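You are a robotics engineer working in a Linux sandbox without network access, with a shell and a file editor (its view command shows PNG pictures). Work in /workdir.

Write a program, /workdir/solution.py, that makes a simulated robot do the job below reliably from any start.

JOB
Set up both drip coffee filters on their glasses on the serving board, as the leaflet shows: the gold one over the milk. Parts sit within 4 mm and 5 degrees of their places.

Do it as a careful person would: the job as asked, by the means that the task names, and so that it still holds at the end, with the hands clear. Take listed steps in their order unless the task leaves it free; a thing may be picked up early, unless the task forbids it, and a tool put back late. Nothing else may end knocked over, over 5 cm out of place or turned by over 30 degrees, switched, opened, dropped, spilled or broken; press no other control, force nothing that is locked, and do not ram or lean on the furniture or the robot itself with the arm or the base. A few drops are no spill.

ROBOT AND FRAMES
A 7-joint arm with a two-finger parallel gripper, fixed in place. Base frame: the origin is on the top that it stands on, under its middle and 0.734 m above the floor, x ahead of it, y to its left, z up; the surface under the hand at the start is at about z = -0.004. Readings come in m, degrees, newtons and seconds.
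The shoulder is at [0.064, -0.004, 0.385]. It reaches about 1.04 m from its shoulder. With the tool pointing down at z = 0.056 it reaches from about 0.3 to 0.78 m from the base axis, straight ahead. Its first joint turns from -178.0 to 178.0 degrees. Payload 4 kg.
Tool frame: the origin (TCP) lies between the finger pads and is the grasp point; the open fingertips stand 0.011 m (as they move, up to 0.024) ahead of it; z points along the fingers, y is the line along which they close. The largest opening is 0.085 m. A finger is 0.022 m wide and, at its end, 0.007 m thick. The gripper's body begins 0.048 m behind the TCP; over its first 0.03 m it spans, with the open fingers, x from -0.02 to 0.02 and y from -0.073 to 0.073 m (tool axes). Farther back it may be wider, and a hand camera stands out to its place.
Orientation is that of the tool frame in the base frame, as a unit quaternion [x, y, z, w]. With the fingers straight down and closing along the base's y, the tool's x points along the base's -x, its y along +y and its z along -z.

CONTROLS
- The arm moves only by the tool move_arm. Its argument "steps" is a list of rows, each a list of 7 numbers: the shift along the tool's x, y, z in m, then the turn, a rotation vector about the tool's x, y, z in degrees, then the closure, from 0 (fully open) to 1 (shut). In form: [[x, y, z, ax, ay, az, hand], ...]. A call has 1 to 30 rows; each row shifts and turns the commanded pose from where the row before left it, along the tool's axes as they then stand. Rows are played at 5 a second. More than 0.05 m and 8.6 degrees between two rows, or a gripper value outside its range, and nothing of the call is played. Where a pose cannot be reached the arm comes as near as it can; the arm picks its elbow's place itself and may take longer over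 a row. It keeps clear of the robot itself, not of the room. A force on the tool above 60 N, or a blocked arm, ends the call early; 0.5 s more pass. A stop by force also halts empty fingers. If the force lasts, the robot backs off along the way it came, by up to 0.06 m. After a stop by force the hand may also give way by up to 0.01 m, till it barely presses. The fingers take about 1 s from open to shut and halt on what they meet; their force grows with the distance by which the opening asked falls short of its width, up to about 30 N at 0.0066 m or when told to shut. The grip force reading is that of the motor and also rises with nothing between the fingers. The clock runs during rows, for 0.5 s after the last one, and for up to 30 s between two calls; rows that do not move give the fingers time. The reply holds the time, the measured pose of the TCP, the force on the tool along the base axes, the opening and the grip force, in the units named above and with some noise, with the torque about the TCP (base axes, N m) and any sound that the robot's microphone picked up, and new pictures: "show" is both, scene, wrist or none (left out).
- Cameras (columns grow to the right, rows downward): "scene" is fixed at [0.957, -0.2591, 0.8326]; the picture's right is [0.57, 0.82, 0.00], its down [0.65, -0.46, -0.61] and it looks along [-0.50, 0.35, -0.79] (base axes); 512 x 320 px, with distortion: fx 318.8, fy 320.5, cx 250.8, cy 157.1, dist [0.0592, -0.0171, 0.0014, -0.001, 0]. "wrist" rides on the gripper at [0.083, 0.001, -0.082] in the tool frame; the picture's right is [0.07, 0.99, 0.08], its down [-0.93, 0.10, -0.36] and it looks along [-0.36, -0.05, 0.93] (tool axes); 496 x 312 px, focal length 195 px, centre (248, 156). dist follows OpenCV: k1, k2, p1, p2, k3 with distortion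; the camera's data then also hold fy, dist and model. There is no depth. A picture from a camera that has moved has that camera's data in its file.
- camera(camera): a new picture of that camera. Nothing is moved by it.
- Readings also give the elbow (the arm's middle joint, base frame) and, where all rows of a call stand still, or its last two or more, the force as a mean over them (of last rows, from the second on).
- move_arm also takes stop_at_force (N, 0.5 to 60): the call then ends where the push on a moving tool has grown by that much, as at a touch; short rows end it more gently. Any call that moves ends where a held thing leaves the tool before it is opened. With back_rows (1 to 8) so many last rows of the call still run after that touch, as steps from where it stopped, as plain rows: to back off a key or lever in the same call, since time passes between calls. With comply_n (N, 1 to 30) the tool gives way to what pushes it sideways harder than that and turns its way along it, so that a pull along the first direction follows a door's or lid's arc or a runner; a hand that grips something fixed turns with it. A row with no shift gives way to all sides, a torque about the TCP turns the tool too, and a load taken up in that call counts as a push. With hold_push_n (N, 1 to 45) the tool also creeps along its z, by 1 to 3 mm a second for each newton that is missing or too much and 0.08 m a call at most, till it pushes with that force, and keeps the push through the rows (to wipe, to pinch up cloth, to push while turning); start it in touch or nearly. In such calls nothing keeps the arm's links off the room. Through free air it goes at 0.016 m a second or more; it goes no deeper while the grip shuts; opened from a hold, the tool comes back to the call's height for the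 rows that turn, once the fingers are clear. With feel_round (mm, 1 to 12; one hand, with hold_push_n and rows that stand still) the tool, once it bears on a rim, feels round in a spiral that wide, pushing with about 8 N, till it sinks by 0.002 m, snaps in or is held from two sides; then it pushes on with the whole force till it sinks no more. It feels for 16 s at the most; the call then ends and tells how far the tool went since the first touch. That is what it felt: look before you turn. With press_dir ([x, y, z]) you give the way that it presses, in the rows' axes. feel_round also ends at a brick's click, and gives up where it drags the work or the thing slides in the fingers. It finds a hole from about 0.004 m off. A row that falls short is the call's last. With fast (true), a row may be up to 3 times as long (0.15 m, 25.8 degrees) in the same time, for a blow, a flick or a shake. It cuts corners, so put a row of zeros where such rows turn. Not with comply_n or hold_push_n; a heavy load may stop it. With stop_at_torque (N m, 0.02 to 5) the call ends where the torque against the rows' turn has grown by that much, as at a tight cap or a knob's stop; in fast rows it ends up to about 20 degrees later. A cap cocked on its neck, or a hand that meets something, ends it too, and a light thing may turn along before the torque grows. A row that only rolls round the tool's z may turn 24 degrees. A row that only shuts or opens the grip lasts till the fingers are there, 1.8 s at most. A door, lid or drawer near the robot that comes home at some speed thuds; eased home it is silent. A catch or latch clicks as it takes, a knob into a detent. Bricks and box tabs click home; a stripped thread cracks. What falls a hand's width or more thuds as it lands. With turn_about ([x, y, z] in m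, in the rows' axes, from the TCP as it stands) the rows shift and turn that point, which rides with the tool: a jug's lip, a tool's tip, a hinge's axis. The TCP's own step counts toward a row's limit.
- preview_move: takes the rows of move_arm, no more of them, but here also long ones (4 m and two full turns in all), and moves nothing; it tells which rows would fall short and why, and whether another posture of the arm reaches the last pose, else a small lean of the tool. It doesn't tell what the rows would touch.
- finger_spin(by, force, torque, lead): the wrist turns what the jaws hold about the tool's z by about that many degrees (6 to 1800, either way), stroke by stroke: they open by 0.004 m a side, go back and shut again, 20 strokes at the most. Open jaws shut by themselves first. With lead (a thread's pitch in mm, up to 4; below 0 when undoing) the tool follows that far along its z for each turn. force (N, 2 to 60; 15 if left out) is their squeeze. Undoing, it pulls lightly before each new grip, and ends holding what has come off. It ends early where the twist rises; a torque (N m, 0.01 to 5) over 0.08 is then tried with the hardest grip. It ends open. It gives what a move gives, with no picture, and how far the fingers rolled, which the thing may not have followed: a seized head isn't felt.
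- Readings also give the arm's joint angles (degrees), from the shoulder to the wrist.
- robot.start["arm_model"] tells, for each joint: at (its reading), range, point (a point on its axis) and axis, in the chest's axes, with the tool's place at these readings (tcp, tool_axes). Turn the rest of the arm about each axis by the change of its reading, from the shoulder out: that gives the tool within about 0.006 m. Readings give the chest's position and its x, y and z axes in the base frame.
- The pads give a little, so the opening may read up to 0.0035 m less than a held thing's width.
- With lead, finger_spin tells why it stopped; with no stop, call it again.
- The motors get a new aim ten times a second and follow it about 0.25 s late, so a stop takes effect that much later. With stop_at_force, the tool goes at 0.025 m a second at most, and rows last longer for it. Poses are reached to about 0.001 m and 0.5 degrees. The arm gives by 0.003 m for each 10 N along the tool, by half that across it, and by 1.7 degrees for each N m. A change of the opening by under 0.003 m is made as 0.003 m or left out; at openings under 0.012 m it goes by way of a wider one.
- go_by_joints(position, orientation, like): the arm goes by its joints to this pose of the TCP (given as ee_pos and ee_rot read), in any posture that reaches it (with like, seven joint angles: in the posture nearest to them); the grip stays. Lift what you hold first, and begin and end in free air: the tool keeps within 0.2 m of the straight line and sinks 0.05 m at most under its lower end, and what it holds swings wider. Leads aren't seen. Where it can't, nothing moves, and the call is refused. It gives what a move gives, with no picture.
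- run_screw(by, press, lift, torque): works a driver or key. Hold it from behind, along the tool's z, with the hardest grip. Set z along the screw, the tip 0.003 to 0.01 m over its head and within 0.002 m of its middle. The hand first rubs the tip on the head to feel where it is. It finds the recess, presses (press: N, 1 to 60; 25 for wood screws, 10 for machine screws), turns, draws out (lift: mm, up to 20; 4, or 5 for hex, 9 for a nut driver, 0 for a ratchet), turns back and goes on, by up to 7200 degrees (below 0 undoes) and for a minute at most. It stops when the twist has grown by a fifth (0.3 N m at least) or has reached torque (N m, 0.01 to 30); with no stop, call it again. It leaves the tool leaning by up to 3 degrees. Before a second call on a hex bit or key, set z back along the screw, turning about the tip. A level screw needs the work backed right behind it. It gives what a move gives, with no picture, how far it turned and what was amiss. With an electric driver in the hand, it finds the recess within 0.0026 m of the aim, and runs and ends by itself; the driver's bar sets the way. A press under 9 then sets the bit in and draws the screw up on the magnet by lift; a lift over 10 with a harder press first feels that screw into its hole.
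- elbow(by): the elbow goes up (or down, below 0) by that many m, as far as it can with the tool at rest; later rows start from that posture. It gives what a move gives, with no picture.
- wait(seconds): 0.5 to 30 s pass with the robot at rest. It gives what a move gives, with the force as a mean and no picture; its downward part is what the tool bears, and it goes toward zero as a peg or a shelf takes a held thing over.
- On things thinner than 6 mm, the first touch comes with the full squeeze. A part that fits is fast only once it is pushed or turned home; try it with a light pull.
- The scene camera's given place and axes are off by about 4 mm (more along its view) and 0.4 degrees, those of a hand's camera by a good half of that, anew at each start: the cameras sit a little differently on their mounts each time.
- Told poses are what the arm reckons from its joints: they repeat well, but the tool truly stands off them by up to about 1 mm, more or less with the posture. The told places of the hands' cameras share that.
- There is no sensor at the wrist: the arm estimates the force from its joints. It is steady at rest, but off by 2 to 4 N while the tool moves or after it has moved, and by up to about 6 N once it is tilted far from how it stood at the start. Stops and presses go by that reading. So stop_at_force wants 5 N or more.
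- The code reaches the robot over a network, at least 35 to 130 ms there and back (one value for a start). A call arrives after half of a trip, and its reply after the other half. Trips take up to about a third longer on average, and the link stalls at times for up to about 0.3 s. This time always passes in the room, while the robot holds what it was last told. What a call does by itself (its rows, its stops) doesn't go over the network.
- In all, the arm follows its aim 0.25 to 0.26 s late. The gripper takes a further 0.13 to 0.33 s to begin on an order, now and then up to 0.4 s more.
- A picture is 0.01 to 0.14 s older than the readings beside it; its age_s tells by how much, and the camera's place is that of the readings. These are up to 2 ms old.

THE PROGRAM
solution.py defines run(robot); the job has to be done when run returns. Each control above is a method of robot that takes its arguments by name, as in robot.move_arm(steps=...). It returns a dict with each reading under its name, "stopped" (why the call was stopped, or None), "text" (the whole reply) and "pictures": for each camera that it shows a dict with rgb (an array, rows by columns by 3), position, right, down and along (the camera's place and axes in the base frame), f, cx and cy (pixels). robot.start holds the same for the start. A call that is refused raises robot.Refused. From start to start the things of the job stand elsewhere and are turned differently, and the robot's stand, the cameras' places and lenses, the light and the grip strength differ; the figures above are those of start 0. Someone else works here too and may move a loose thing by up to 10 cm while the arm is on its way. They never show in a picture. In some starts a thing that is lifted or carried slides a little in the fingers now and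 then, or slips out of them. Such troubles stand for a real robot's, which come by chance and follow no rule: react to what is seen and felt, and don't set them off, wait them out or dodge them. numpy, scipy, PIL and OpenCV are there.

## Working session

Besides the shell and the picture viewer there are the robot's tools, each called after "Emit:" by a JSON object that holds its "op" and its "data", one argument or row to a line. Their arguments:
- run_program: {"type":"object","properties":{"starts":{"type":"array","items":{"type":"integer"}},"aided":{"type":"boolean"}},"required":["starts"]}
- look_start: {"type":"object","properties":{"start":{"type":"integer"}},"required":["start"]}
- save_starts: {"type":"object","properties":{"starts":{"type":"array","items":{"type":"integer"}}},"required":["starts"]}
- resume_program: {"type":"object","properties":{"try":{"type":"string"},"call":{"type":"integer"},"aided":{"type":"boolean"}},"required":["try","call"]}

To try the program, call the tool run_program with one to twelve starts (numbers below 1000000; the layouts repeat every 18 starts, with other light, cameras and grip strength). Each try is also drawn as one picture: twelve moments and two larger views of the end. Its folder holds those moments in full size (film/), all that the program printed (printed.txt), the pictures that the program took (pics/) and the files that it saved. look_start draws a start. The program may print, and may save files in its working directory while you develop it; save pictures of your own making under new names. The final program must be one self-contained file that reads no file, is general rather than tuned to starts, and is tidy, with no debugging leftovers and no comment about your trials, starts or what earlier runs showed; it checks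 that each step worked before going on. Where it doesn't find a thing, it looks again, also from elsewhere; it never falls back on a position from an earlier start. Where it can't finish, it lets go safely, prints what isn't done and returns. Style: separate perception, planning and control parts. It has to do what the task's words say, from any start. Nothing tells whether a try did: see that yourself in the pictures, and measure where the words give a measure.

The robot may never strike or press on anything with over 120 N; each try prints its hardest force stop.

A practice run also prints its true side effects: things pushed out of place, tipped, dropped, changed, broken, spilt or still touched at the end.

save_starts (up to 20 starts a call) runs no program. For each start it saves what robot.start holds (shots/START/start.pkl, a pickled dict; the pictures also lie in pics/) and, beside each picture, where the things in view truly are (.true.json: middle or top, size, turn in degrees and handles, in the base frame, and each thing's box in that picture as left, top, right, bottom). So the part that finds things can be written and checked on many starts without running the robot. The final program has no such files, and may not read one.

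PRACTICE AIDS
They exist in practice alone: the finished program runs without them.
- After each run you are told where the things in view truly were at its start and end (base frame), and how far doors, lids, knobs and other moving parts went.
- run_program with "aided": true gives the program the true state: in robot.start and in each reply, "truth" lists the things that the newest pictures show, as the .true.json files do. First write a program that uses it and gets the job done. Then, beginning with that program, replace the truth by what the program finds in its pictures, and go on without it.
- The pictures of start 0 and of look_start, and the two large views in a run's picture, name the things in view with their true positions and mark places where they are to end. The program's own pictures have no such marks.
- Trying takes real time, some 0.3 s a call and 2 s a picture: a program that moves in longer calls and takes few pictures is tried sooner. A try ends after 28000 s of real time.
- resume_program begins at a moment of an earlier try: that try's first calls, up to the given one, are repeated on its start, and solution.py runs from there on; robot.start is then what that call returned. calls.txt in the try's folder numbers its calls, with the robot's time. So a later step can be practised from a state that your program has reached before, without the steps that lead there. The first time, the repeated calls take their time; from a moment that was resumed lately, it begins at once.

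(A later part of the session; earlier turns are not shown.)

Emit:
{"op": "run_program", "data": {
  "starts": [20016,21007,22016,23007,24016,25007,26016,27007,28016,29007,30016,31007]
}}

```text
start 20016: the program ran to its end; ended at 10 s after 7 calls; force stops 0; side effects: none; picture: runs/026_start20016/film.png
truly, at the start (base frame, m): milk glass middle [0.63, 0.193, 0.048], turned -47.0 degrees; gold filter dish middle [0.259, -0.014, 0.007], turned -6.0 degrees; gold filter chamber middle [0.341, 0.217, 0.035], turned 27.0 degrees; gold filter press middle [0.281, 0.125, 0.022], turned 21.0 degrees; gold filter lid middle [0.721, 0.16, 0.022], turned -54.0 degrees; plain glass middle [0.431, 0.221, 0.048], turned 89.0 degrees; silver filter dish middle [0.725, -0.039, 0.007], turned 128.0 degrees; silver filter chamber middle [0.538, 0.194, 0.035], turned -90.0 degrees; silver filter press middle [0.533, -0.028, 0.011], turned -80.0 degrees; silver filter lid middle [0.234, 0.233, 0.022], turned -155.0 degrees; serving board middle [0.477, 0.084, 0.017], turned -3.0 degrees; coffee work board middle [0.479, 0.121, 0.002], turned -3.0 degrees
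truly, at the end (base frame, m): milk glass middle [0.63, 0.193, 0.048], turned -47.0 degrees; gold filter dish middle [0.259, -0.014, 0.007], turned -6.0 degrees; gold filter chamber middle [0.341, 0.217, 0.035], turned 27.0 degrees; gold filter press middle [0.281, 0.125, 0.022], turned 21.0 degrees; gold filter lid middle [0.721, 0.16, 0.022], turned -54.0 degrees; plain glass middle [0.431, 0.221, 0.048], turned 89.0 degrees; silver filter dish middle [0.725, -0.039, 0.007], turned 128.0 degrees; silver filter chamber middle [0.538, 0.194, 0.035], turned -90.0 degrees; silver filter press middle [0.533, -0.028, 0.011], turned -80.0 degrees; silver filter lid middle [0.234, 0.233, 0.022], turned -155.0 degrees; serving board middle [0.477, 0.084, 0.017], turned -3.0 degrees; coffee work board middle [0.479, 0.121, 0.002], turned -3.0 degrees
work place: out of reach
work place: out of reach
work place: out of reach
work place: out of reach
Not done. Not in place: gold glass, silver glass, gold dish, silver dish, gold chamber, silver chamber, gold press, silver press, gold lid, silver lid

start 21007: the program ran to its end; ended at 688 s after 339 calls; force stops 0; side effects: none; picture: runs/026_start21007/film.png
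truly, at the start (base frame, m): milk glass middle [0.57, 0.198, 0.043], turned -85.0 degrees; gold filter dish middle [0.188, 0.073, 0.013], turned 100.0 degrees; gold filter chamber middle [0.289, 0.189, 0.031], turned -85.0 degrees; gold filter press middle [0.278, 0.085, 0.018], turned 136.0 degrees; gold filter lid middle [0.225, 0.204, 0.018], turned 17.0 degrees; plain glass middle [0.481, 0.225, 0.043], turned -13.0 degrees; silver filter dish middle [0.686, 0.027, 0.013], turned -17.0 degrees; silver filter chamber middle [0.366, 0.217, 0.031], turned -103.0 degrees; silver filter press middle [0.54, -0.038, 0.006], turned 25.0 degrees; silver filter lid middle [0.65, 0.177, 0.018], turned 30.0 degrees; serving board middle [0.423, 0.088, 0.013], turned -6.0 degrees; coffee work board middle [0.426, 0.125, -0.001], turned -6.0 degrees; leaflet middle [0.539, 0.392, 0.125], turned -13.0 degrees
truly, at the end (base frame, m): milk glass middle [0.369, 0.093, 0.052], turned -84.0 degrees; gold filter dish middle [0.369, 0.093, 0.092], turned 70.0 degrees; gold filter chamber middle [0.37, 0.093, 0.118], turned -86.0 degrees; gold filter lid middle [0.369, 0.094, 0.152], turned 14.0 degrees; plain glass middle [0.475, 0.083, 0.052], turned -13.0 degrees; silver filter dish middle [0.475, 0.083, 0.092], turned -20.0 degrees; silver filter chamber middle [0.475, 0.083, 0.118], turned -103.0 degrees; silver filter lid middle [0.476, 0.084, 0.152], turned 28.0 degrees; serving board middle [0.423, 0.088, 0.013], turned -6.0 degrees; coffee work board middle [0.426, 0.125, -0.001], turned -6.0 degrees; leaflet middle [0.539, 0.392, 0.125], turned -13.0 degrees
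Both filters are set up on their glasses.

start 22016: the program ran to its end; ended at 700 s after 360 calls; force stops 0; side effects: none; picture: runs/026_start22016/film.png
truly, at the start (base frame, m): milk glass middle [0.561, 0.299, 0.048], turned -11.0 degrees; gold filter dish middle [0.195, 0.145, 0.017], turned 167.0 degrees; gold filter chamber middle [0.349, 0.317, 0.036], turned 95.0 degrees; gold filter press middle [0.277, 0.142, 0.023], turned 178.0 degrees; gold filter lid middle [0.659, 0.285, 0.023], turned 144.0 degrees; plain glass middle [0.273, 0.32, 0.048], turned -54.0 degrees; silver filter dish middle [0.725, 0.116, 0.017], turned 115.0 degrees; silver filter chamber middle [0.466, 0.327, 0.036], turned -126.0 degrees; silver filter press middle [0.468, 0.081, 0.012], turned -77.0 degrees; silver filter lid middle [0.163, 0.309, 0.023], turned 141.0 degrees; serving board middle [0.431, 0.192, 0.018], turned 2.0 degrees; coffee work board middle [0.43, 0.232, 0.004], turned 2.0 degrees
truly, at the end (base frame, m): milk glass middle [0.377, 0.19, 0.057], turned -11.0 degrees; gold filter dish middle [0.377, 0.19, 0.099], turned 168.0 degrees; gold filter chamber middle [0.377, 0.189, 0.125], turned 95.0 degrees; gold filter lid middle [0.378, 0.19, 0.159], turned 142.0 degrees; silver filter dish middle [0.484, 0.196, 0.099], turned 117.0 degrees; silver filter chamber middle [0.484, 0.196, 0.125], turned -127.0 degrees; silver filter lid middle [0.484, 0.195, 0.159], turned 122.0 degrees; serving board middle [0.431, 0.192, 0.018], turned 3.0 degrees; coffee work board middle [0.43, 0.232, 0.004], turned 2.0 degrees; leaflet middle [0.413, 0.506, 0.131], turned 7.0 degrees
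gold glass: something is not where it should be
Both filters are set up on their glasses.

start 23007: the program ran to its end; ended at 632 s after 322 calls; force stops 0; side effects: none; picture: runs/026_start23007/film.png
truly, at the start (base frame, m): milk glass middle [0.272, 0.362, 0.053], turned 136.0 degrees; gold filter dish middle [0.18, 0.167, 0.018], turned 61.0 degrees; gold filter chamber middle [0.371, 0.309, 0.039], turned -31.0 degrees; gold filter press middle [0.261, 0.178, 0.025], turned -39.0 degrees; gold filter lid middle [0.172, 0.339, 0.024], turned -132.0 degrees; plain glass middle [0.524, 0.363, 0.053], turned -28.0 degrees; silver filter dish middle [0.681, 0.14, 0.016], turned -174.0 degrees; silver filter chamber middle [0.442, 0.374, 0.039], turned 27.0 degrees; silver filter press middle [0.563, 0.228, 0.025], turned -56.0 degrees; silver filter lid middle [0.626, 0.34, 0.024], turned -9.0 degrees; serving board middle [0.41, 0.211, 0.019], turned 5.0 degrees; coffee work board middle [0.406, 0.249, 0.003], turned 5.0 degrees
truly, at the end (base frame, m): milk glass middle [0.35, 0.204, 0.063], turned 137.0 degrees; gold filter dish middle [0.35, 0.205, 0.11], turned 82.0 degrees; gold filter chamber middle [0.351, 0.206, 0.14], turned -31.0 degrees; gold filter lid middle [0.35, 0.205, 0.178], turned -142.0 degrees; plain glass middle [0.47, 0.214, 0.063], turned -32.0 degrees; silver filter dish middle [0.47, 0.215, 0.11], turned -174.0 degrees; silver filter chamber middle [0.47, 0.216, 0.139], turned 27.0 degrees; silver filter lid middle [0.47, 0.217, 0.178], turned -9.0 degrees; serving board middle [0.41, 0.211, 0.019], turned 5.0 degrees; coffee work board middle [0.406, 0.249, 0.003], turned 5.0 degrees; leaflet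 middle [0.425, 0.525, 0.13], turned 2.0 degrees
Both filters are set up on their glasses.

start 24016: the program ran to its end; ended at 663 s after 324 calls; force stops 0; side effects: none; picture: runs/026_start24016/film.png
truly, at the start (base frame, m): milk glass middle [0.509, 0.188, 0.044], turned -26.0 degrees; gold filter dish middle [0.219, 0.07, 0.014], turned -63.0 degrees; gold filter chamber middle [0.419, 0.216, 0.032], turned 32.0 degrees; gold filter press middle [0.607, 0.089, 0.019], turned 24.0 degrees; gold filter lid middle [0.173, 0.281, 0.013], turned 136.0 degrees; plain glass middle [0.574, 0.224, 0.044], turned -92.0 degrees; silver filter dish middle [0.712, 0.047, 0.014], turned -66.0 degrees; silver filter chamber middle [0.338, 0.241, 0.032], turned 5.0 degrees; silver filter press middle [0.308, 0.059, 0.019], turned 100.0 degrees; silver filter lid middle [0.701, 0.165, 0.019], turned 19.0 degrees; serving board middle [0.451, 0.094, 0.014], turned -2.0 degrees; coffee work board middle [0.452, 0.132, 0.0], turned -2.0 degrees; leaflet middle [0.491, 0.406, 0.127], turned -3.0 degrees
truly, at the end (base frame, m): milk glass middle [0.397, 0.098, 0.053], turned -25.0 degrees; gold filter dish middle [0.396, 0.098, 0.094], turned -73.0 degrees; gold filter chamber middle [0.397, 0.098, 0.12], turned 32.0 degrees; gold filter lid middle [0.397, 0.097, 0.154], turned 106.0 degrees; plain glass middle [0.503, 0.093, 0.053], turned -92.0 degrees; silver filter dish middle [0.503, 0.094, 0.094], turned -67.0 degrees; silver filter chamber middle [0.503, 0.093, 0.12], turned 6.0 degrees; silver filter lid middle [0.503, 0.093, 0.154], turned 18.0 degrees; serving board middle [0.45, 0.095, 0.014], turned -2.0 degrees; coffee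 work board middle [0.452, 0.132, 0.0], turned -2.0 degrees; leaflet middle [0.491, 0.406, 0.127], turned -3.0 degrees
Both filters are set up on their glasses.

start 25007: the program ran to its end; ended at 10 s after 7 calls; force stops 0; side effects: none; picture: runs/026_start25007/film.png
truly, at the start (base frame, m): milk glass middle [0.505, 0.145, 0.046], turned 38.0 degrees; gold filter dish middle [0.758, 0.176, 0.013], turned -67.0 degrees; gold filter chamber middle [0.426, 0.12, 0.032], turned -162.0 degrees; gold filter press middle [0.473, -0.1, 0.019], turned 126.0 degrees; gold filter lid middle [0.301, -0.003, 0.018], turned -174.0 degrees; plain glass middle [0.588, 0.206, 0.046], turned -17.0 degrees; silver filter dish middle [0.401, -0.134, 0.013], turned 132.0 degrees; silver filter chamber middle [0.366, 0.034, 0.032], turned -98.0 degrees; silver filter press middle [0.741, 0.045, 0.007], turned -138.0 degrees; silver filter lid middle [0.663, 0.291, 0.018], turned -106.0 degrees; serving board middle [0.563, 0.038, 0.013], turned 43.0 degrees; coffee work board middle [0.536, 0.066, -0.002], turned 43.0 degrees; leaflet middle [0.345, 0.262, 0.125], turned 46.0 degrees
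truly, at the end (base frame, m): milk glass middle [0.505, 0.145, 0.046], turned 38.0 degrees; gold filter dish middle [0.758, 0.176, 0.013], turned -67.0 degrees; gold filter chamber middle [0.426, 0.12, 0.032], turned -162.0 degrees; gold filter press middle [0.473, -0.1, 0.019], turned 126.0 degrees; gold filter lid middle [0.301, -0.003, 0.018], turned -174.0 degrees; plain glass middle [0.588, 0.206, 0.046], turned -17.0 degrees; silver filter dish middle [0.401, -0.134, 0.013], turned 132.0 degrees; silver filter chamber middle [0.366, 0.034, 0.032], turned -98.0 degrees; silver filter press middle [0.741, 0.045, 0.007], turned -138.0 degrees; silver filter lid middle [0.663, 0.291, 0.018], turned -106.0 degrees; serving board middle [0.563, 0.038, 0.013], turned 43.0 degrees; coffee work board middle [0.536, 0.066, -0.002], turned 43.0 degrees; leaflet middle [0.345, 0.262, 0.125], turned 46.0 degrees
work place: out of reach
work place: out of reach
work place: out of reach
work place: out of reach
Not done. Not in place: gold glass, silver glass, gold dish, silver dish, gold chamber, silver chamber, gold press, silver press, gold lid, silver lid

start 26016: the program ran to its end; ended at 646 s after 321 calls; force stops 0; side effects: none; picture: runs/026_start26016/film.png
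truly, at the start (base frame, m): milk glass middle [0.371, -0.33, 0.053], turned 104.0 degrees; gold filter dish middle [0.173, -0.17, 0.019], turned 67.0 degrees; gold filter chamber middle [0.56, -0.297, 0.04], turned 38.0 degrees; gold filter press middle [0.253, -0.205, 0.026], turned 156.0 degrees; gold filter lid middle [0.712, -0.313, 0.021], turned -96.0 degrees; plain glass middle [0.288, -0.355, 0.053], turned -112.0 degrees; silver filter dish middle [0.644, -0.148, 0.019], turned 132.0 degrees; silver filter chamber middle [0.463, -0.31, 0.04], turned -2.0 degrees; silver filter press middle [0.562, -0.156, 0.026], turned -153.0 degrees; silver filter lid middle [0.178, -0.283, 0.025], turned 160.0 degrees; leaflet middle [0.388, -0.511, 0.132], turned -174.0 degrees; coffee work board middle [0.415, -0.228, 0.005], turned -174.0 degrees; serving board middle [0.411, -0.19, 0.02], turned -174.0 degrees; yellow t-shirt middle [-0.073, -0.292, 0.035], its own corners (two of the hem, then the upper outer ends) [[-0.151, -0.305, 0.005], [-0.08, -0.29, 0.005], [-0.014, -0.386, 0.004], [-0.135, -0.221, 0.004]], the middle of its top edge [0.013, -0.307, 0.008], 21% lying open; blue washing tray middle [-0.075, -0.302, 0.025], turned -84.0 degrees
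truly, at the end (base frame, m): milk glass middle [0.469, -0.186, 0.063], turned 104.0 degrees; gold filter dish middle [0.469, -0.186, 0.108], turned 86.0 degrees; gold filter chamber middle [0.47, -0.186, 0.137], turned 38.0 degrees; gold filter lid middle [0.47, -0.185, 0.175], turned -96.0 degrees; plain glass middle [0.354, -0.194, 0.063], turned -112.0 degrees; silver filter dish middle [0.353, -0.194, 0.108], turned 134.0 degrees; silver filter chamber middle [0.353, -0.196, 0.137], turned -2.0 degrees; silver filter lid middle [0.353, -0.196, 0.175], turned 170.0 degrees; serving board middle [0.411, -0.19, 0.02], turned -174.0 degrees; coffee work board middle [0.415, -0.228, 0.005], turned -174.0 degrees; leaflet middle [0.388, -0.511, 0.132], turned -174.0 degrees
Both filters are set up on their glasses.

start 27007: the program ran to its end; ended at 710 s after 356 calls; force stops 0; side effects: none; picture: runs/026_start27007/film.png
truly, at the start (base frame, m): milk glass middle [0.25, -0.293, 0.046], turned 125.0 degrees; gold filter dish middle [0.145, -0.667, 0.016], turned -170.0 degrees; gold filter chamber middle [0.252, -0.565, 0.034], turned 73.0 degrees; gold filter press middle [0.107, -0.278, 0.022], turned -147.0 degrees; gold filter lid middle [0.315, -0.179, 0.021], turned -90.0 degrees; plain glass middle [0.254, -0.366, 0.046], turned 47.0 degrees; silver filter dish middle [0.146, -0.215, 0.016], turned 70.0 degrees; silver filter chamber middle [0.25, -0.498, 0.034], turned 125.0 degrees; silver filter press middle [0.112, -0.575, 0.022], turned 174.0 degrees; silver filter lid middle [0.235, -0.662, 0.021], turned -93.0 degrees; leaflet middle [0.437, -0.464, 0.129], turned -91.0 degrees
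truly, at the end (base frame, m): milk glass middle [0.148, -0.379, 0.055], turned 125.0 degrees; gold filter dish middle [0.149, -0.379, 0.095], turned -167.0 degrees; gold filter chamber middle [0.148, -0.38, 0.121], turned 79.0 degrees; gold filter lid middle [0.148, -0.379, 0.154], turned -90.0 degrees; plain glass middle [0.144, -0.483, 0.055], turned 48.0 degrees; silver filter dish middle [0.144, -0.483, 0.095], turned 78.0 degrees; silver filter chamber middle [0.144, -0.484, 0.121], turned 125.0 degrees; silver filter lid middle [0.144, -0.484, 0.154], turned -90.0 degrees; serving board middle [0.146, -0.431, 0.017], turned -93.0 degrees; coffee work board middle [0.186, -0.433, 0.002], turned -93.0 degrees; leaflet middle [0.437, -0.464, 0.129], turned -91.0 degrees
gold chamber: something is not where it should be
Both filters are set up on their glasses.

start 28016: the program ran to its end; ended at 870 s after 457 calls; force stops 0; side effects: none; picture: runs/026_start28016/film.png
truly, at the start (base frame, m): milk glass middle [0.205, 0.386, 0.051], turned 177.0 degrees; gold filter dish middle [0.359, 0.687, 0.017], turned -40.0 degrees; gold filter chamber middle [0.187, 0.559, 0.037], turned 81.0 degrees; gold filter press middle [0.139, 0.164, 0.019], turned -28.0 degrees; gold filter lid middle [0.227, 0.683, 0.023], turned -98.0 degrees; plain glass middle [0.214, 0.305, 0.051], turned 143.0 degrees; silver filter dish middle [0.346, 0.232, 0.017], turned -141.0 degrees; silver filter chamber middle [0.216, 0.489, 0.037], turned 144.0 degrees; silver filter press middle [0.425, 0.605, 0.018], turned -145.0 degrees; silver filter lid middle [0.235, 0.231, 0.023], turned 99.0 degrees; leaflet middle [0.004, 0.454, 0.13], turned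 87.0 degrees; coffee work board middle [0.278, 0.443, 0.003], turned 91.0 degrees; serving board middle [0.317, 0.443, 0.018], turned 91.0 degrees
truly, at the end (base frame, m): milk glass middle [0.318, 0.386, 0.06], turned 177.0 degrees; gold filter dish middle [0.318, 0.386, 0.104], turned -40.0 degrees; gold filter chamber middle [0.319, 0.387, 0.132], turned 81.0 degrees; gold filter lid middle [0.319, 0.386, 0.169], turned -98.0 degrees; plain glass middle [0.316, 0.501, 0.06], turned 143.0 degrees; silver filter dish middle [0.317, 0.501, 0.104], turned -110.0 degrees; silver filter chamber middle [0.317, 0.501, 0.132], turned 144.0 degrees; silver filter lid middle [0.317, 0.501, 0.169], turned 82.0 degrees; serving board middle [0.317, 0.443, 0.018], turned 91.0 degrees; coffee work board middle [0.278, 0.443, 0.003], turned 91.0 degrees; leaflet middle [0.004, 0.454, 0.13], turned 87.0 degrees
gold press: it slipped out of the fingers
silver lid: it slipped out of the fingers
Both filters are set up on their glasses.

start 29007: the program ran to its end; ended at 651 s after 320 calls; force stops 0; side effects: none; picture: runs/026_start29007/film.png
truly, at the start (base frame, m): milk glass middle [0.587, 0.375, 0.05], turned -106.0 degrees; gold filter dish middle [0.714, 0.2, 0.018], turned -83.0 degrees; gold filter chamber middle [0.506, 0.345, 0.037], turned 80.0 degrees; gold filter press middle [0.318, 0.219, 0.024], turned -111.0 degrees; gold filter lid middle [0.187, 0.344, 0.023], turned 76.0 degrees; plain glass middle [0.398, 0.375, 0.05], turned -175.0 degrees; silver filter dish middle [0.251, 0.18, 0.018], turned 168.0 degrees; silver filter chamber middle [0.298, 0.33, 0.037], turned -166.0 degrees; silver filter press middle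 [0.57, 0.137, 0.018], turned -174.0 degrees; silver filter lid middle [0.687, 0.326, 0.023], turned 163.0 degrees; leaflet middle [0.454, 0.538, 0.131], turned 4.0 degrees; coffee work board middle [0.466, 0.27, 0.004], turned 5.0 degrees; serving board middle [0.469, 0.232, 0.018], turned 5.0 degrees
truly, at the end (base frame, m): milk glass middle [0.416, 0.227, 0.058], turned -105.0 degrees; gold filter dish middle [0.416, 0.227, 0.101], turned -83.0 degrees; gold filter chamber middle [0.416, 0.228, 0.128], turned 80.0 degrees; gold filter lid middle [0.416, 0.228, 0.163], turned 65.0 degrees; plain glass middle [0.524, 0.237, 0.058], turned -175.0 degrees; silver filter dish middle [0.524, 0.238, 0.101], turned 168.0 degrees; silver filter chamber middle [0.524, 0.237, 0.128], turned -166.0 degrees; silver filter lid middle [0.523, 0.236, 0.163], turned 163.0 degrees; serving board middle [0.469, 0.232, 0.018], turned 5.0 degrees; coffee work board middle [0.466, 0.27, 0.004], turned 5.0 degrees; leaflet middle [0.454, 0.538, 0.131], turned 4.0 degrees
Both filters are set up on their glasses.

start 30016: the program ran to its end; ended at 667 s after 330 calls; force stops 0; side effects: none; picture: runs/026_start30016/film.png
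truly, at the start (base frame, m): milk glass middle [0.515, 0.188, 0.047], turned -3.0 degrees; gold filter dish middle [0.251, 0.067, 0.014], turned 98.0 degrees; gold filter chamber middle [0.642, 0.178, 0.034], turned -96.0 degrees; gold filter press middle [0.325, 0.026, 0.02], turned 30.0 degrees; gold filter lid middle [0.712, 0.129, 0.019], turned 32.0 degrees; plain glass middle [0.428, 0.165, 0.047], turned -83.0 degrees; silver filter dish middle [0.729, -0.079, 0.01], turned -120.0 degrees; silver filter chamber middle [0.349, 0.165, 0.034], turned -85.0 degrees; silver filter press middle [0.585, -0.077, 0.014], turned 179.0 degrees; silver filter lid middle [0.279, 0.215, 0.019], turned -135.0 degrees; leaflet middle [0.569, 0.353, 0.127], turned -6.0 degrees; coffee work board middle [0.488, 0.082, 0.0], turned -5.0 degrees; serving board middle [0.485, 0.043, 0.014], turned -5.0 degrees
truly, at the end (base frame, m): milk glass middle [0.427, 0.047, 0.056], turned -4.0 degrees; gold filter dish middle [0.428, 0.047, 0.1], turned 98.0 degrees; gold filter chamber middle [0.427, 0.047, 0.128], turned -96.0 degrees; gold filter lid middle [0.428, 0.047, 0.165], turned 33.0 degrees; plain glass middle [0.542, 0.036, 0.056], turned -83.0 degrees; silver filter dish middle [0.542, 0.036, 0.1], turned -119.0 degrees; silver filter chamber middle [0.541, 0.036, 0.128], turned -85.0 degrees; silver filter lid middle [0.541, 0.036, 0.165], turned -145.0 degrees; serving board middle [0.485, 0.043, 0.014], turned -5.0 degrees; coffee work board middle [0.488, 0.082, 0.0], turned -5.0 degrees; leaflet middle [0.569, 0.353, 0.127], turned -6.0 degrees
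Both filters are set up on their glasses.

start 31007: the program ran to its end; ended at 773 s after 382 calls; force stops 0; side effects: none; picture: runs/026_start31007/film.png
truly, at the start (base frame, m): milk glass middle [0.493, 0.286, 0.051], turned -12.0 degrees; gold filter dish middle [0.238, 0.051, 0.01], turned 154.0 degrees; gold filter chamber middle [0.371, 0.308, 0.038], turned -38.0 degrees; gold filter press middle [0.274, 0.168, 0.024], turned -121.0 degrees; gold filter lid middle [0.656, 0.274, 0.024], turned -15.0 degrees; plain glass middle [0.276, 0.27, 0.051], turned -156.0 degrees; silver filter dish middle [0.689, 0.096, 0.015], turned -63.0 degrees; silver filter chamber middle [0.564, 0.303, 0.038], turned 106.0 degrees; silver filter press middle [0.697, 0.181, 0.024], turned -160.0 degrees; silver filter lid middle [0.212, 0.323, 0.024], turned 111.0 degrees; serving board middle [0.439, 0.177, 0.019], turned 4.0 degrees
truly, at the end (base frame, m): milk glass middle [0.384, 0.173, 0.059], turned -13.0 degrees; gold filter dish middle [0.384, 0.173, 0.102], turned 145.0 degrees; gold filter chamber middle [0.384, 0.173, 0.129], turned -38.0 degrees; gold filter lid middle [0.384, 0.173, 0.165], turned -15.0 degrees; plain glass middle [0.495, 0.182, 0.059], turned -156.0 degrees; silver filter dish middle [0.495, 0.181, 0.102], turned -62.0 degrees; silver filter chamber middle [0.495, 0.181, 0.129], turned 107.0 degrees; silver filter lid middle [0.495, 0.18, 0.165], turned 101.0 degrees; serving board middle [0.439, 0.177, 0.019], turned 4.0 degrees; coffee work board middle [0.437, 0.215, 0.005], turned 4.0 degrees; leaflet middle [0.41, 0.487, 0.132], turned 4.0 degrees
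gold dish: it slipped out of the fingers
Both filters are set up on their glasses.
```

```bash
cd /workdir && for s in 20016 25007; do cat runs/026_start$s/calls.txt | cut -c1-600; ls runs/026_start$s/pics; done; cat dev/src/f_control.py
```

```text
1 1.3 s move_arm
2 4.3 s move_arm
3 5.7 s move_arm
4 6.6 s move_arm
5 8.0 s move_arm
6 8.9 s move_arm
7 10.1 s move_arm
000_scene.json
000_scene.png
000_wrist.json
000_wrist.png
1 1.5 s move_arm
2 4.1 s move_arm
3 5.4 s move_arm
4 6.4 s move_arm
5 7.8 s move_arm
6 8.7 s move_arm
7 9.8 s move_arm
000_scene.json
000_scene.png
000_wrist.json
000_wrist.png


# ======================================================================================
# Control
# ======================================================================================

class Trouble(Exception):
    """A step didn't work."""


class Dropped(Trouble):
    """The held part left the fingers."""


class Blocked(Trouble):
    """The hand met something or couldn't get there."""


ROWS_A_SECOND, ROWS_A_CALL, TURN_A_ROW = 5, 30, 7 * DEG


def paced(path, speed):
    """Poses one row apart along a path, slower at its bends and ends."""
    points, turns = np.array([pose.p for pose in path]), Rotation.from_matrix([pose.R for pose in path])
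    steps = np.c_[np.diff(points, axis=0) * ROWS_A_SECOND / speed,
                  (turns[1:] * turns[:-1].inv()).as_rotvec() / TURN_A_ROW]
    lengths = norm(steps, axis=1) + 1e-6
    bends = norm(np.diff(steps / lengths[:, None], axis=0, prepend=0, append=0), axis=1)
    along = np.r_[0, lengths.cumsum()]
    clock = np.r_[0, np.c_[bends, np.r_[lengths, 0]].ravel()[:-1].cumsum()]
    rows = np.interp(np.arange(1, clock[-1] + 2), clock, along.repeat(2))
    rows = ndimage.uniform_filter1d(rows, 3, mode="nearest").clip(0, along[-1])
    return [Frame(np.array([np.interp(row, along, values) for values in points.T]), axes)
            for row, axes in zip(rows, Slerp(along, turns)(rows).as_matrix())]


class Arm:
    """Moves the tool through poses in the base frame, works the jaws and takes pictures."""

    def __init__(self, robot):
        self.robot, self.reply, self.opening = robot, robot.start, FULL_OPENING
        self.kinematics, self.mount = Kinematics(robot.start), Mount()
        self.lens = self.pose.inverse()(robot.start["pictures"]["wrist"]["position"])

    @property
    def pose(self):
        return tool_pose(self.reply)

    @property
    def width(self):
        return self.reply["gripper_width"]

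    def _call(self, control, **arguments):
        try:
            return getattr(self.robot, control)(**arguments)
        except self.robot.Refused as refusal:
            raise Blocked(f"{control} was refused: {refusal}") from refusal

    def _act(self, control, **arguments):
        self.reply = self._call(control, **arguments)
        stopped = self.reply["stopped"]
        if stopped and "left the tool" in stopped:
            raise Dropped("it slipped out of the fingers")
        if stopped or "out of reach" in self.reply["text"]:
            raise Blocked(stopped or "out of reach")

    def _rows(self, poses):
        closure = np.clip(1 - self.opening / FULL_OPENING, 0, 1)
        steps = [start.inverse() @ goal for start, goal in zip([self.pose, *poses], poses)]
        return [np.r_[step.p, Rotation.from_matrix(step.R).as_rotvec(degrees=True), closure].tolist() for step in steps]

    def _play(self, poses, show="none", **options):
        for first in range(0, len(poses), ROWS_A_CALL):
            self._act("move_arm", steps=self._rows(poses[first:first + ROWS_A_CALL]), show=show, **options)

    def can_follow(self, path, then):
        """Whether the arm can go along a path and then through a few more poses."""
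        thinned = path[::1 + len(path) // (ROWS_A_CALL - len(then))]
        return "would fall short" not in self._call("preview_move", steps=self._rows(thinned + then))

    def follow(self, path, speed, **options):
        """Goes along a path. If a link of the arm meets something, the arm won't be sent there again."""
        try:
            self._play(paced(path, speed), **options)
        except Blocked as stop:
            if "arm was blocked" in str(stop):
                self.kinematics.bar(path[-1])
            raise

    def move(self, goal, speed=0.1, **options):
        self.follow(self.kinematics.line(self.pose, goal), speed, **options)

    def rise(self, height, speed=0.1):
        self.move(self.kinematics.within_reach(self.pose.shifted(height * UP)), speed)

    def feel(self, goal, speed, force):
        """Goes toward a pose until it touches something; tells whether it got there untouched."""
        try:
            self.move(goal, speed, stop_at_force=force)
        except Blocked:
            return False
        return True

    def jaws(self, opening):
        if opening != self.opening:
            self.opening = opening
            self._play([self.pose] * 2)

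    def look(self):
        self._play([self.pose], show="wrist")
        return View(self.reply, self.mount)

    def raise_elbow(self, if_aside=0.0):
        """Brings the elbow back up if it has swung farther than that to one side."""
        side = np.cross(UP, heading(bearing(self.kinematics.wrist(self.pose))))
        if abs((self.reply["elbow"] - self.kinematics.shoulder) @ side) > if_aside:
            self.reply = self._call("elbow", by=0.4)

    def unflip_wrist(self, height):
        """Turns the wrist back at a safe height if it has flipped over."""
        if abs(self.reply["joint angles"][4]) > 90 and self.reply["joint angles"][5] < 0:
            self.rise(height - self.pose.p[2])
            base, shoulder, _, elbow, _, bend, roll = self.reply["joint angles"]
            self._act("go_by_joints", position=self.reply["ee_pos"], orientation=self.reply["ee_rot"],
                      like=[base, shoulder, 0, elbow, 0, -bend, roll % 360 - 180])
```

```bash
cd /workdir && cat dev/src/e_planning.py
```

```text
# ======================================================================================
# Planning
# ======================================================================================

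def pointing(yaw, lean=0.0, toward=0.0):
    """Tool axes with the camera's side toward yaw and the fingers down, leaning toward a bearing."""
    return turn(lean * np.cross(heading(toward), UP)) @ turn(yaw * UP) @ np.diag([1.0, -1.0, -1.0])


def yaw_of(pose):
    return bearing(swing(pose.axis, -UP) @ pose.R[:, 0])


class Kinematics:
    """What the arm can reach, and which way round the hand has to turn."""

    MAX_ROLL = 135 * DEG

    def __init__(self, start):
        model = start["arm_model"]
        joints = Frame(np.array(start["chest position"]), np.array(start["chest axes"]).T)(model["point"])
        upper, fore = norm(joints[3] - joints[1]), norm(joints[5] - joints[3])
        bends = np.radians(model["range"][3]) + [20 * DEG, -4 * DEG]
        self.shoulder, self.hand = at_height(joints[0], joints[1][2]), norm(tool_pose(start).p - joints[5])
        self.far, self.near = np.sqrt(upper ** 2 + fore ** 2 + 2 * upper * fore * np.cos(bends))
        self.barred = []

    def wrist(self, pose):
        return pose.p - self.hand * pose.axis - self.shoulder

    def roll(self, pose):
        """The hand's turn away from the middle of the last joint's range."""
        return wrap(yaw_of(pose) - bearing(self.wrist(pose)))

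    def shortfall(self, pose):
        """The level shift that would bring the pose within reach."""
        wrist = self.wrist(pose)
        out = norm(wrist[:2])
        least, most = (np.sqrt(max(limit ** 2 - wrist[2] ** 2, 0.22 ** 2)) for limit in (self.near, self.far))
        return heading(bearing(wrist)) * (np.clip(out, least, most) - out)

    def within_reach(self, pose):
        return pose.shifted(self.shortfall(pose))

    def bar(self, pose):
        """Rules out the postures near that of a pose."""
        self.barred.append(self.wrist(pose))

    def reaches(self, *poses):
        return all(norm(self.shortfall(pose)) < 1e-6 and abs(self.roll(pose)) < self.MAX_ROLL
                   and all(norm(self.wrist(pose) - wrist) > 0.12 for wrist in self.barred) for pose in poses)

    def line(self, start, goal):
        """Closely spaced poses on the straight way from start to goal."""
        spin = wrap(bearing(self.wrist(goal)) - bearing(self.wrist(start))) + self.roll(goal) - self.roll(start)
        lean = Rotation.from_matrix((turn(spin * UP) @ start.R).T @ goal.R).as_rotvec()
        count = int(max(norm(goal.p - start.p) / 0.012, (abs(spin) + norm(lean)) / (8 * DEG))) + 2
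        shares, (first, last) = np.linspace(0, 1, count), map(self.shortfall, (start, goal))
        poses = [Frame(start.p + t * (goal.p - start.p), turn(t * spin * UP) @ start.R @ turn(t * lean))
                 for t in shares]
        return [self.within_reach(pose).shifted((t - 1) * first - t * last) for pose, t in zip(poses, shares)]


def prism(centre, top, half=(0, 0), radius=0.0, yaw=0.0, bottom=-1.0):
    """An upright solid whose section is a rectangle widened by a radius."""
    return centre[0], centre[1], yaw, *half, radius, bottom, top


def part_prisms(part):
    return [prism(part.point(height), part.ring(radius, height)[:, 2].max(), radius=part.size(radius))
            for radius, height in part.shape.hull if height > 0]


def board_prism(board, top):
    return prism(board.frame.p, top, board.half, yaw=bearing(board.frame.R[:, 0]))


def leaflet_prisms(leaflet, count=12):
    """The leaning leaflet as a flight of steps."""
    back, rise = LEAFLET_LENGTH / count * np.sin(LEAFLET_LEAN), LEAFLET_LENGTH / count * np.cos(LEAFLET_LEAN)
    return [prism(leaflet([0, 0.1 + step * back, 0]), leaflet.p[2] + (step + 1) * rise,
                  (LEAFLET_WIDTH / 2 + 0.03, 0.1), yaw=bearing(leaflet.R[:, 0])) for step in range(count)]


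class Obstacles:
    """Prisms to keep clear of."""

    def __init__(self, prisms):
        self.prisms = np.array(prisms, np.float32).T

    def _gaps(self, points):
        """How far each point lies beside, above and below each prism."""
        x, y, yaw, half_x, half_y, radius, bottom, top = self.prisms
        px, py, pz = np.asarray(points, np.float32).T[..., None]
        u = abs((px - x) * np.cos(yaw) + (py - y) * np.sin(yaw)) - half_x
        v = abs((py - y) * np.cos(yaw) - (px - x) * np.sin(yaw)) - half_y
        return np.sqrt(u.clip(0) ** 2 + v.clip(0) ** 2) - radius, pz - top, bottom - pz

    def clearance(self, poses, body):
        """The body's least distance from them at these poses. Heights are surer, so they count more."""
        beside, above, below = self._gaps(np.vstack([pose(body) for pose in poses]))
        return np.maximum(beside, 2.5 * np.maximum(above, below)).min()

    def headroom(self, points, margin):
        """How far the points are above whatever lies under them or within a margin beside them."""
        beside, above, _ = self._gaps(points)
        return above[beside < margin].min()


ROBOT_STAND = Obstacles([prism((0.018, 0.04), 0.1, (0.11, 0.17), bottom=0.07), prism((0, 0), 0.07, radius=0.12),
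                         prism((0.06, 0), 0.44, radius=0.06), prism((-0.02, 0.14), 1.1, radius=0.04)])


def hand_points(opening, lens):
    """Points on the hand's surface, camera and wrist included, in the tool frame."""
    boxes = [(lens - [0.04, 0.018, 0.035], lens + [0.023, 0.018, 0.008]),
             ([0.03, -0.048, -0.175], [0.085, 0.048, -0.135]), ([-0.068, -0.02, -0.135], [-0.04, 0.02, -0.08])]
    blocks = np.array([*hand_blocks(opening)] + [grid(*zip(*box)).reshape(8, 3) for box in boxes])
    halfway = (blocks[:, :, None] + blocks[:, None]).reshape(-1, 3) / 2
    wrist = [0.047 * heading(angle) + z * UP for angle in np.arange(12) * 30 * DEG for z in (-0.1, -0.18, -0.27, -0.36)]
    return np.unique(np.vstack([halfway, wrist]).round(4), axis=0)


@dataclass(frozen=True)
class Grip:
    """How a shape is held. In mm: its width there, how far the fingers reach below its top, and how much
    wider the jaws stand to come and to go. In degrees: how far the hand may lean to take it and to fit it."""
    width: float
    depth: float
    coming: float
    going: float
    taking_lean: float
    fitting_lean: float


GRIPS = {GLASS: Grip(59.5, 25, 18, 14, 35, 28), MILK_GLASS: Grip(59.5, 25, 18, 14, 35, 28),
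         DISH: Grip(3.8, 7, 9, 4, 0, 18), CHAMBER: Grip(54.5, 25, 18, 14, 35, 28),
         PRESS: Grip(11.5, 12, 16, 4, 70, 13), LID: Grip(14.5, 11, 16, 12, 60, 28),
         UPTURNED_DISH: Grip(49.5, 5.2, 10, 8, 60, 0), UPTURNED_LID: Grip(46.5, 5.5, 9, 30, 65, 0)}
DISH_WALL_RADIUS, DISH_WALL_LEAN = 41, 22 * DEG
FIRST_LIFT, HEADROOM, TRAVEL_HEIGHT, TOUCH_OPENING = 0.025, 0.025, 0.15, 0.012


def opening_for(part):
    grip = GRIPS[part.shape]
    return min(FULL_OPENING, part.size(grip.width) + grip.coming * MM)


def backed_off(tool, part, direction):
    """The tool drawn back in a direction until the fingers are well clear of the part."""
    return tool.shifted((part.size(GRIPS[part.shape].depth) + 0.022) / direction[2] ** 2 * direction)


def ways_to_hold(part):
    """All grasps of a part, each as (tool pose, how awkward it is).

    A dish is pinched by its wall. An upturned part is taken slantwise by its collar, with the fingers'
    corners, so that it can be swung over.
    """
    grip, axis = GRIPS[part.shape], part.pose.axis
    depth, tip = part.size(grip.depth), fingertip(part.size(grip.width))
    for angle in np.arange(0, 360, 10) * DEG:
        across = swing(UP, axis) @ heading(angle)
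        if part.shape is DISH:
            fingers = -np.cos(DISH_WALL_LEAN) * axis - np.sin(DISH_WALL_LEAN) * across
            spot = part.top + part.size(DISH_WALL_RADIUS) * across + (depth - tip) * fingers
            for side in (np.cross(axis, across), np.cross(across, axis)):
                yield Frame(spot, np.column_stack([side, np.cross(fingers, side), fingers])), 0.0
            continue
        for lean in spread(grip.taking_lean, 5) * DEG:
            fingers = turn(across * lean) @ -axis
            axes = np.column_stack([np.cross(across, fingers), across, fingers])
            if part.shape not in UPTURNED:
                reach = (depth - FINGER_WIDTH / 2 * abs(np.sin(lean))) / np.cos(lean)
                yield Frame(part.top + (reach - tip) * fingers, axes), abs(lean)
            elif abs(lean) > (grip.taking_lean - 26) * DEG:
                camera_above = axes[:, 0] @ axis > 0
                corner = axes @ [(-1 if camera_above else 1) * FINGER_WIDTH / 2, 0, tip]
                awkwardness = 0.3 * (grip.taking_lean * DEG - abs(lean) + camera_above)
                yield Frame(part.top - depth * axis - corner, axes), awkwardness


def as_held(part, tool):
    """The part in the tool's frame, once the shutting jaws have centred it."""
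    held = part.moved(tool.inverse() @ part.pose)
    if part.shape is DISH:
        return held.moved(held.pose.shifted(-held.pose.p * [1, 0, 0]))
    pose = held.pose.turned(swing(held.pose.axis, unit(held.pose.axis * [1, 0, 1])), held.top)
    return held.moved(pose.shifted(-pose.p * [0, 1, 0]))


def lean_in_hand(held):
    """How far a part, given in the tool's frame, is swung about the line along which the jaws close."""
    return abs(np.arctan2(held.pose.axis[0], -held.pose.axis[2]))


def carried_to(tool, part, place):
    """The tool pose, turned as little as possible, that gives the held part the foot and axis of a place."""
    return tool.turned(swing(part.pose.axis, place.axis), part.pose.p).shifted(place.p - part.pose.p)


def cheapest_first(options):
    return [option for cost, option in sorted(options, key=lambda entry: entry[0]) if np.isfinite(cost)]


class Planner:
    """Chooses poses and ways among the things of a scene. Each choice is a list of options, the best first;
    an option is the tool pose to travel to, followed by those that the hand has to reach from there."""

    def __init__(self, scene, kinematics, lens):
        self.scene, self.kinematics, self.lens = scene, kinematics, lens
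        self.failed_grasps = []

    def obstacles(self, apart_from=(), unsure=False):
        """All that is in the way. With unsure, something as tall as a glass could stand anywhere."""
        scene = self.scene
        table, work_top, serving_top = scene.floors
        ground = work_top + GLASS.hull[-1][1] * MM if unsure else table
        fixed = [prism((0, 0), ground, radius=3), board_prism(scene.work_board, work_top),
                 board_prism(scene.serving_board, serving_top), *leaflet_prisms(scene.leaflet)]
        return Obstacles(fixed + [solid for part in scene.parts.values() if part not in apart_from
                                  for solid in part_prisms(part)])

    def crowding(self, poses, hand, obstacles, wanted):
        """The cost of having less than the wanted room around the hand; infinite if it wouldn't fit."""
        gap = min(obstacles.clearance(poses, hand), ROBOT_STAND.clearance(poses, hand) - 0.006)
        return 150 * max(0, wanted - gap) if gap > 0.0015 else np.inf

    def vantages(self, target, distance, yaw):
        """Poses that point the hand at a target from about that yaw and distance, or else from farther.
        They leave the jaws room to open and shut."""
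        hand = np.vstack([hand_points(FULL_OPENING, self.lens), *hand_blocks(FULL_OPENING / 2), *hand_blocks(0)])
        obstacles, options = self.obstacles(unsure=self.scene.stale), []
        for spin, lean in grid(spread(90, 15), spread(40, 5)).reshape(-1, 2) * DEG:
            axes = pointing(yaw + spin, lean, bearing(target - self.kinematics.shoulder))
            pose = Frame(target - distance * axes[:, 2], axes)
            if self.kinematics.reaches(pose):
                rise = max(0, HEADROOM - obstacles.headroom(pose(hand), 0.02))
                pose = self.kinematics.within_reach(pose.shifted(rise * UP))
                if ROBOT_STAND.clearance([pose], hand) > 0.04:
                    options.append((3 * abs(lean) + abs(spin) + 10 * rise, [pose]))
        farther = self.vantages(target, distance + 0.03, yaw) if len(options) < 8 and distance < 0.3 else []
        return cheapest_first(options) + farther

    def grasps(self, part):
        """Ways to take a part, unlike those that have failed: the tool over it, at it, and with it lifted."""
        hand, options = hand_points(opening_for(part), self.lens), []
        obstacles = self.obstacles(apart_from=[part, self.scene.chamber_around(part)])
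        for grasp, awkwardness in ways_to_hold(part):
            slant, over = angle_between(grasp.axis, -UP), backed_off(grasp, part, -grasp.axis)
            if slant < 48 * DEG and self.kinematics.reaches(over, grasp):
                lifted = self.kinematics.within_reach(grasp.shifted(FIRST_LIFT * UP))
                poses = [over, grasp, lifted if ROBOT_STAND.clearance([lifted], hand) > 0.03 else over]
                failures = sum(norm(grasp.p - failed.p) < 0.03 and abs(grasp.R[:, 1] @ failed.R[:, 1]) > 0.8
                               for failed in self.failed_grasps)
                cost = 4 * awkwardness + slant + 0.3 * self.kinematics.roll(grasp) ** 2 + 2 * failures
                options.append((cost + self.crowding(poses, hand, obstacles, 0.015), poses))
        return cheapest_first(options)

    def placings(self, tool, part, place, entry):
        """Ways to bring a held part down into a place that is `entry` deep: the tool over it and at it."""
        hand, options = hand_points(opening_for(part), self.lens), []
        obstacles = self.obstacles(apart_from=self.scene.stack_at(place.p))
        for spin in np.arange(-180, 180, 10) * DEG:
            goal = carried_to(tool.turned(turn(spin * part.pose.axis), part.pose.p), part, place)
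            poses = [goal.shifted((entry + HEADROOM) * UP), goal]
            if self.kinematics.reaches(*poses):
                cost = 0.3 * abs(spin) + 0.3 * self.kinematics.roll(goal) ** 2
                options.append((cost + self.crowding(poses, hand, obstacles, 0.025), poses))
        return cheapest_first(options)

    def free_spots(self, radius, near, step=0.004):
        """Spots on the work board with room for something of that radius, the roomiest and handiest first."""
        scene = self.scene
        spots = scene.spots(0, step).reshape(-1, 3)
        room = np.minimum(scene.room(spots) - 0.015, scene.serving_board.outside(spots))
        cramped = (radius + 0.032 - np.minimum(room, -scene.work_board.outside(spots))).clip(0)
        stretch = (abs(norm((spots - self.kinematics.shoulder)[:, :2], axis=1) - 0.48) - 0.15).clip(0)
        costs = 30 * cramped + 5 * stretch + norm(spots - near, axis=1)
        return cheapest_first(zip(np.where(room >= min(radius - 0.005, room.max()), costs, np.inf), spots))

    def touches(self, spot):
        """Ways to touch a spot with the fingertips: the tool a little over it and a little past it."""
        hand, obstacles, options = hand_points(TOUCH_OPENING, self.lens), self.obstacles(), []
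        for roll in spread(90, 15) * DEG:
            axes = pointing(bearing(spot - self.kinematics.shoulder) + roll)
            poses = [Frame(spot + (fingertip(TOUCH_OPENING) + height) * UP, axes) for height in (0.02, -0.005)]
            options.append((0.3 * abs(roll) + self.crowding(poses[:1], hand, obstacles, 0.035), poses))
        return cheapest_first(options)

    def resting_place(self, tool, part):
        """A free place for a held part, as near upright as the hand can bring it."""
        spot = self.free_spots(part.radius, part.pose.p)[0]
        places = [Frame(spot + part.radius * np.sin(tilt) * UP, turn([tilt, 0, 0])) for tilt in np.radians([0, 12, 24])]
        return next((place for place in places if self.placings(tool, part, place, 0)), places[0])

    def straying(self, pose):
        """The angle by which the arm is swung away from the work board, toward parts of the room not looked at."""
        toward_board = bearing(self.scene.work_board.frame.p - self.kinematics.shoulder)
        return abs(wrap(bearing(self.kinematics.wrist(pose)) - toward_board))

    def tippings(self, tool, held):
        """Ways to lean an upturned part on its edge so that it falls the right way up: the tool over a free
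        spot, as low as hand and part can go, and drawn back."""
        hand, obstacles, options = hand_points(opening_for(held), self.lens), self.obstacles(), []
        board, spots = self.scene.work_board, self.free_spots(held.radius, tool.p, step=0.025)
        for toward, side, lean in grid(range(0, 360, 10), (0, 180), range(50, 71, 5)).reshape(-1, 3) * DEG:
            swung = Frame(np.zeros(3), pointing(toward + side, lean, toward))
            part = held.moved(swung @ held.pose)
            edge = min(part.hull, key=lambda point: point[2])
            fall = max(0, edge[2] - swung(hand)[:, 2].min() + 0.005)
            if part.tilt < 94 * DEG or fall > 0.025:
                continue
            for rank, spot in enumerate(spots):
                down = swung.shifted(spot + part.radius * heading(toward) + fall * UP - edge)
                poses = [down.shifted(2 * HEADROOM * UP), down, down.shifted(0.01 * UP - 0.06 * heading(toward))]
                straying, overhang = self.straying(poses[-1]), max(0, board.outside(poses[-1]([0, 0, -0.15])))
                if straying < 55 * DEG and self.kinematics.reaches(*poses):
                    cost = 4 * abs(part.tilt - 130 * DEG) + 60 * fall + 5 * overhang + 3 * straying ** 2 + 0.06 * rank
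                    options.append((cost + self.crowding(poses, hand, obstacles, 0.012), poses))
        return cheapest_first(options)

    def routes(self, start, goal, opening, held=None):
        """Paths from start to goal. The empty hand goes high; a held part goes low over the board, and
        rather around things than over them, as long as all the others are accounted for."""
        obstacles = self.obstacles(unsure=self.scene.stale or len(self.scene.missing()) > 1)
        body, line = hand_points(opening, self.lens), self.kinematics.line(start, goal)
        lowest, foot = max(TRAVEL_HEIGHT, start.p[2], goal.p[2]), np.zeros(3)
        if held is not None:
            body, lowest, foot = np.vstack([body, held.hull]), 0, held.pose.p
        bow, options = np.sin(np.linspace(0, np.pi, len(line)))[:, None] * np.cross(UP, goal.p - start.p), []
        for bend in spread(0.45, 0.15) if held else [0]:
            path = self._over([pose.shifted(bend * aside) for pose, aside in zip(line, bow)], body, obstacles, lowest)
            feet = np.array([pose(foot) for pose in path])
            risk = 0.02 + feet[:, 2] - self.scene.level + 2 * self.scene.work_board.outside(feet).clip(0)
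            if ROBOT_STAND.clearance(path[1:], body) > 0.002:
                options.append((norm(np.diff(feet, axis=0), axis=1) @ risk[1:], path))
        return cheapest_first(options)

    def _over(self, poses, body, obstacles, lowest):
        """The poses at heights that clear the obstacles, rising once and sinking once."""
        margins = 0.015 + 0.01 * np.sin(np.linspace(0, np.pi, len(poses)))
        inside = [self.kinematics.within_reach(pose) for pose in poses]
        heights = np.array([max(lowest, pose.p[2] + HEADROOM - obstacles.headroom(pose(body), margin))
                            for pose, margin in zip(inside, margins)])
        heights[[0, -1]] = np.maximum(heights[[0, -1]], [poses[0].p[2], poses[-1].p[2]])
        apart = abs(np.arange(len(poses))[:, None] - np.arange(len(poses)))
        heights = (heights - 0.03 * (apart - 1).clip(0)).max(1)
        heights = np.minimum(np.maximum.accumulate(heights), np.maximum.accumulate(heights[::-1])[::-1])
        raised = [self.kinematics.within_reach(Frame(at_height(pose.p, z), pose.R)) for pose, z in zip(inside, heights)]
        return [poses[0], *raised, poses[-1]]
```

View /workdir/runs/026_start20016/film.png

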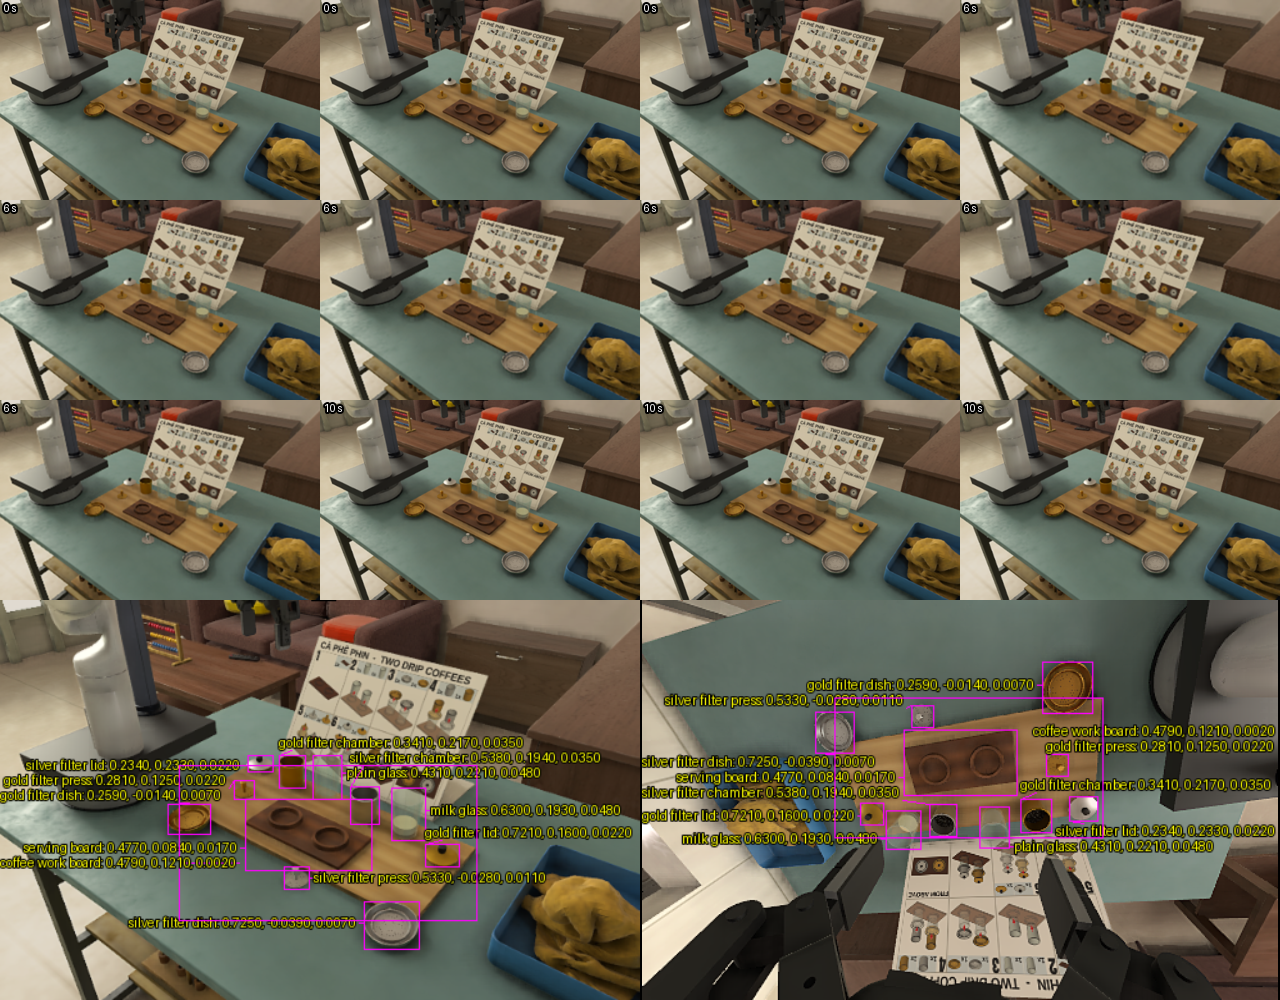

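Emit:
{"op": "save_starts", "data": {
  "starts": [20016,25007]
}}

```text
shots/20016: start.pkl, pics/000_scene.true.json, pics/000_wrist.true.json
shots/25007: start.pkl, pics/000_scene.true.json, pics/000_wrist.true.json
```

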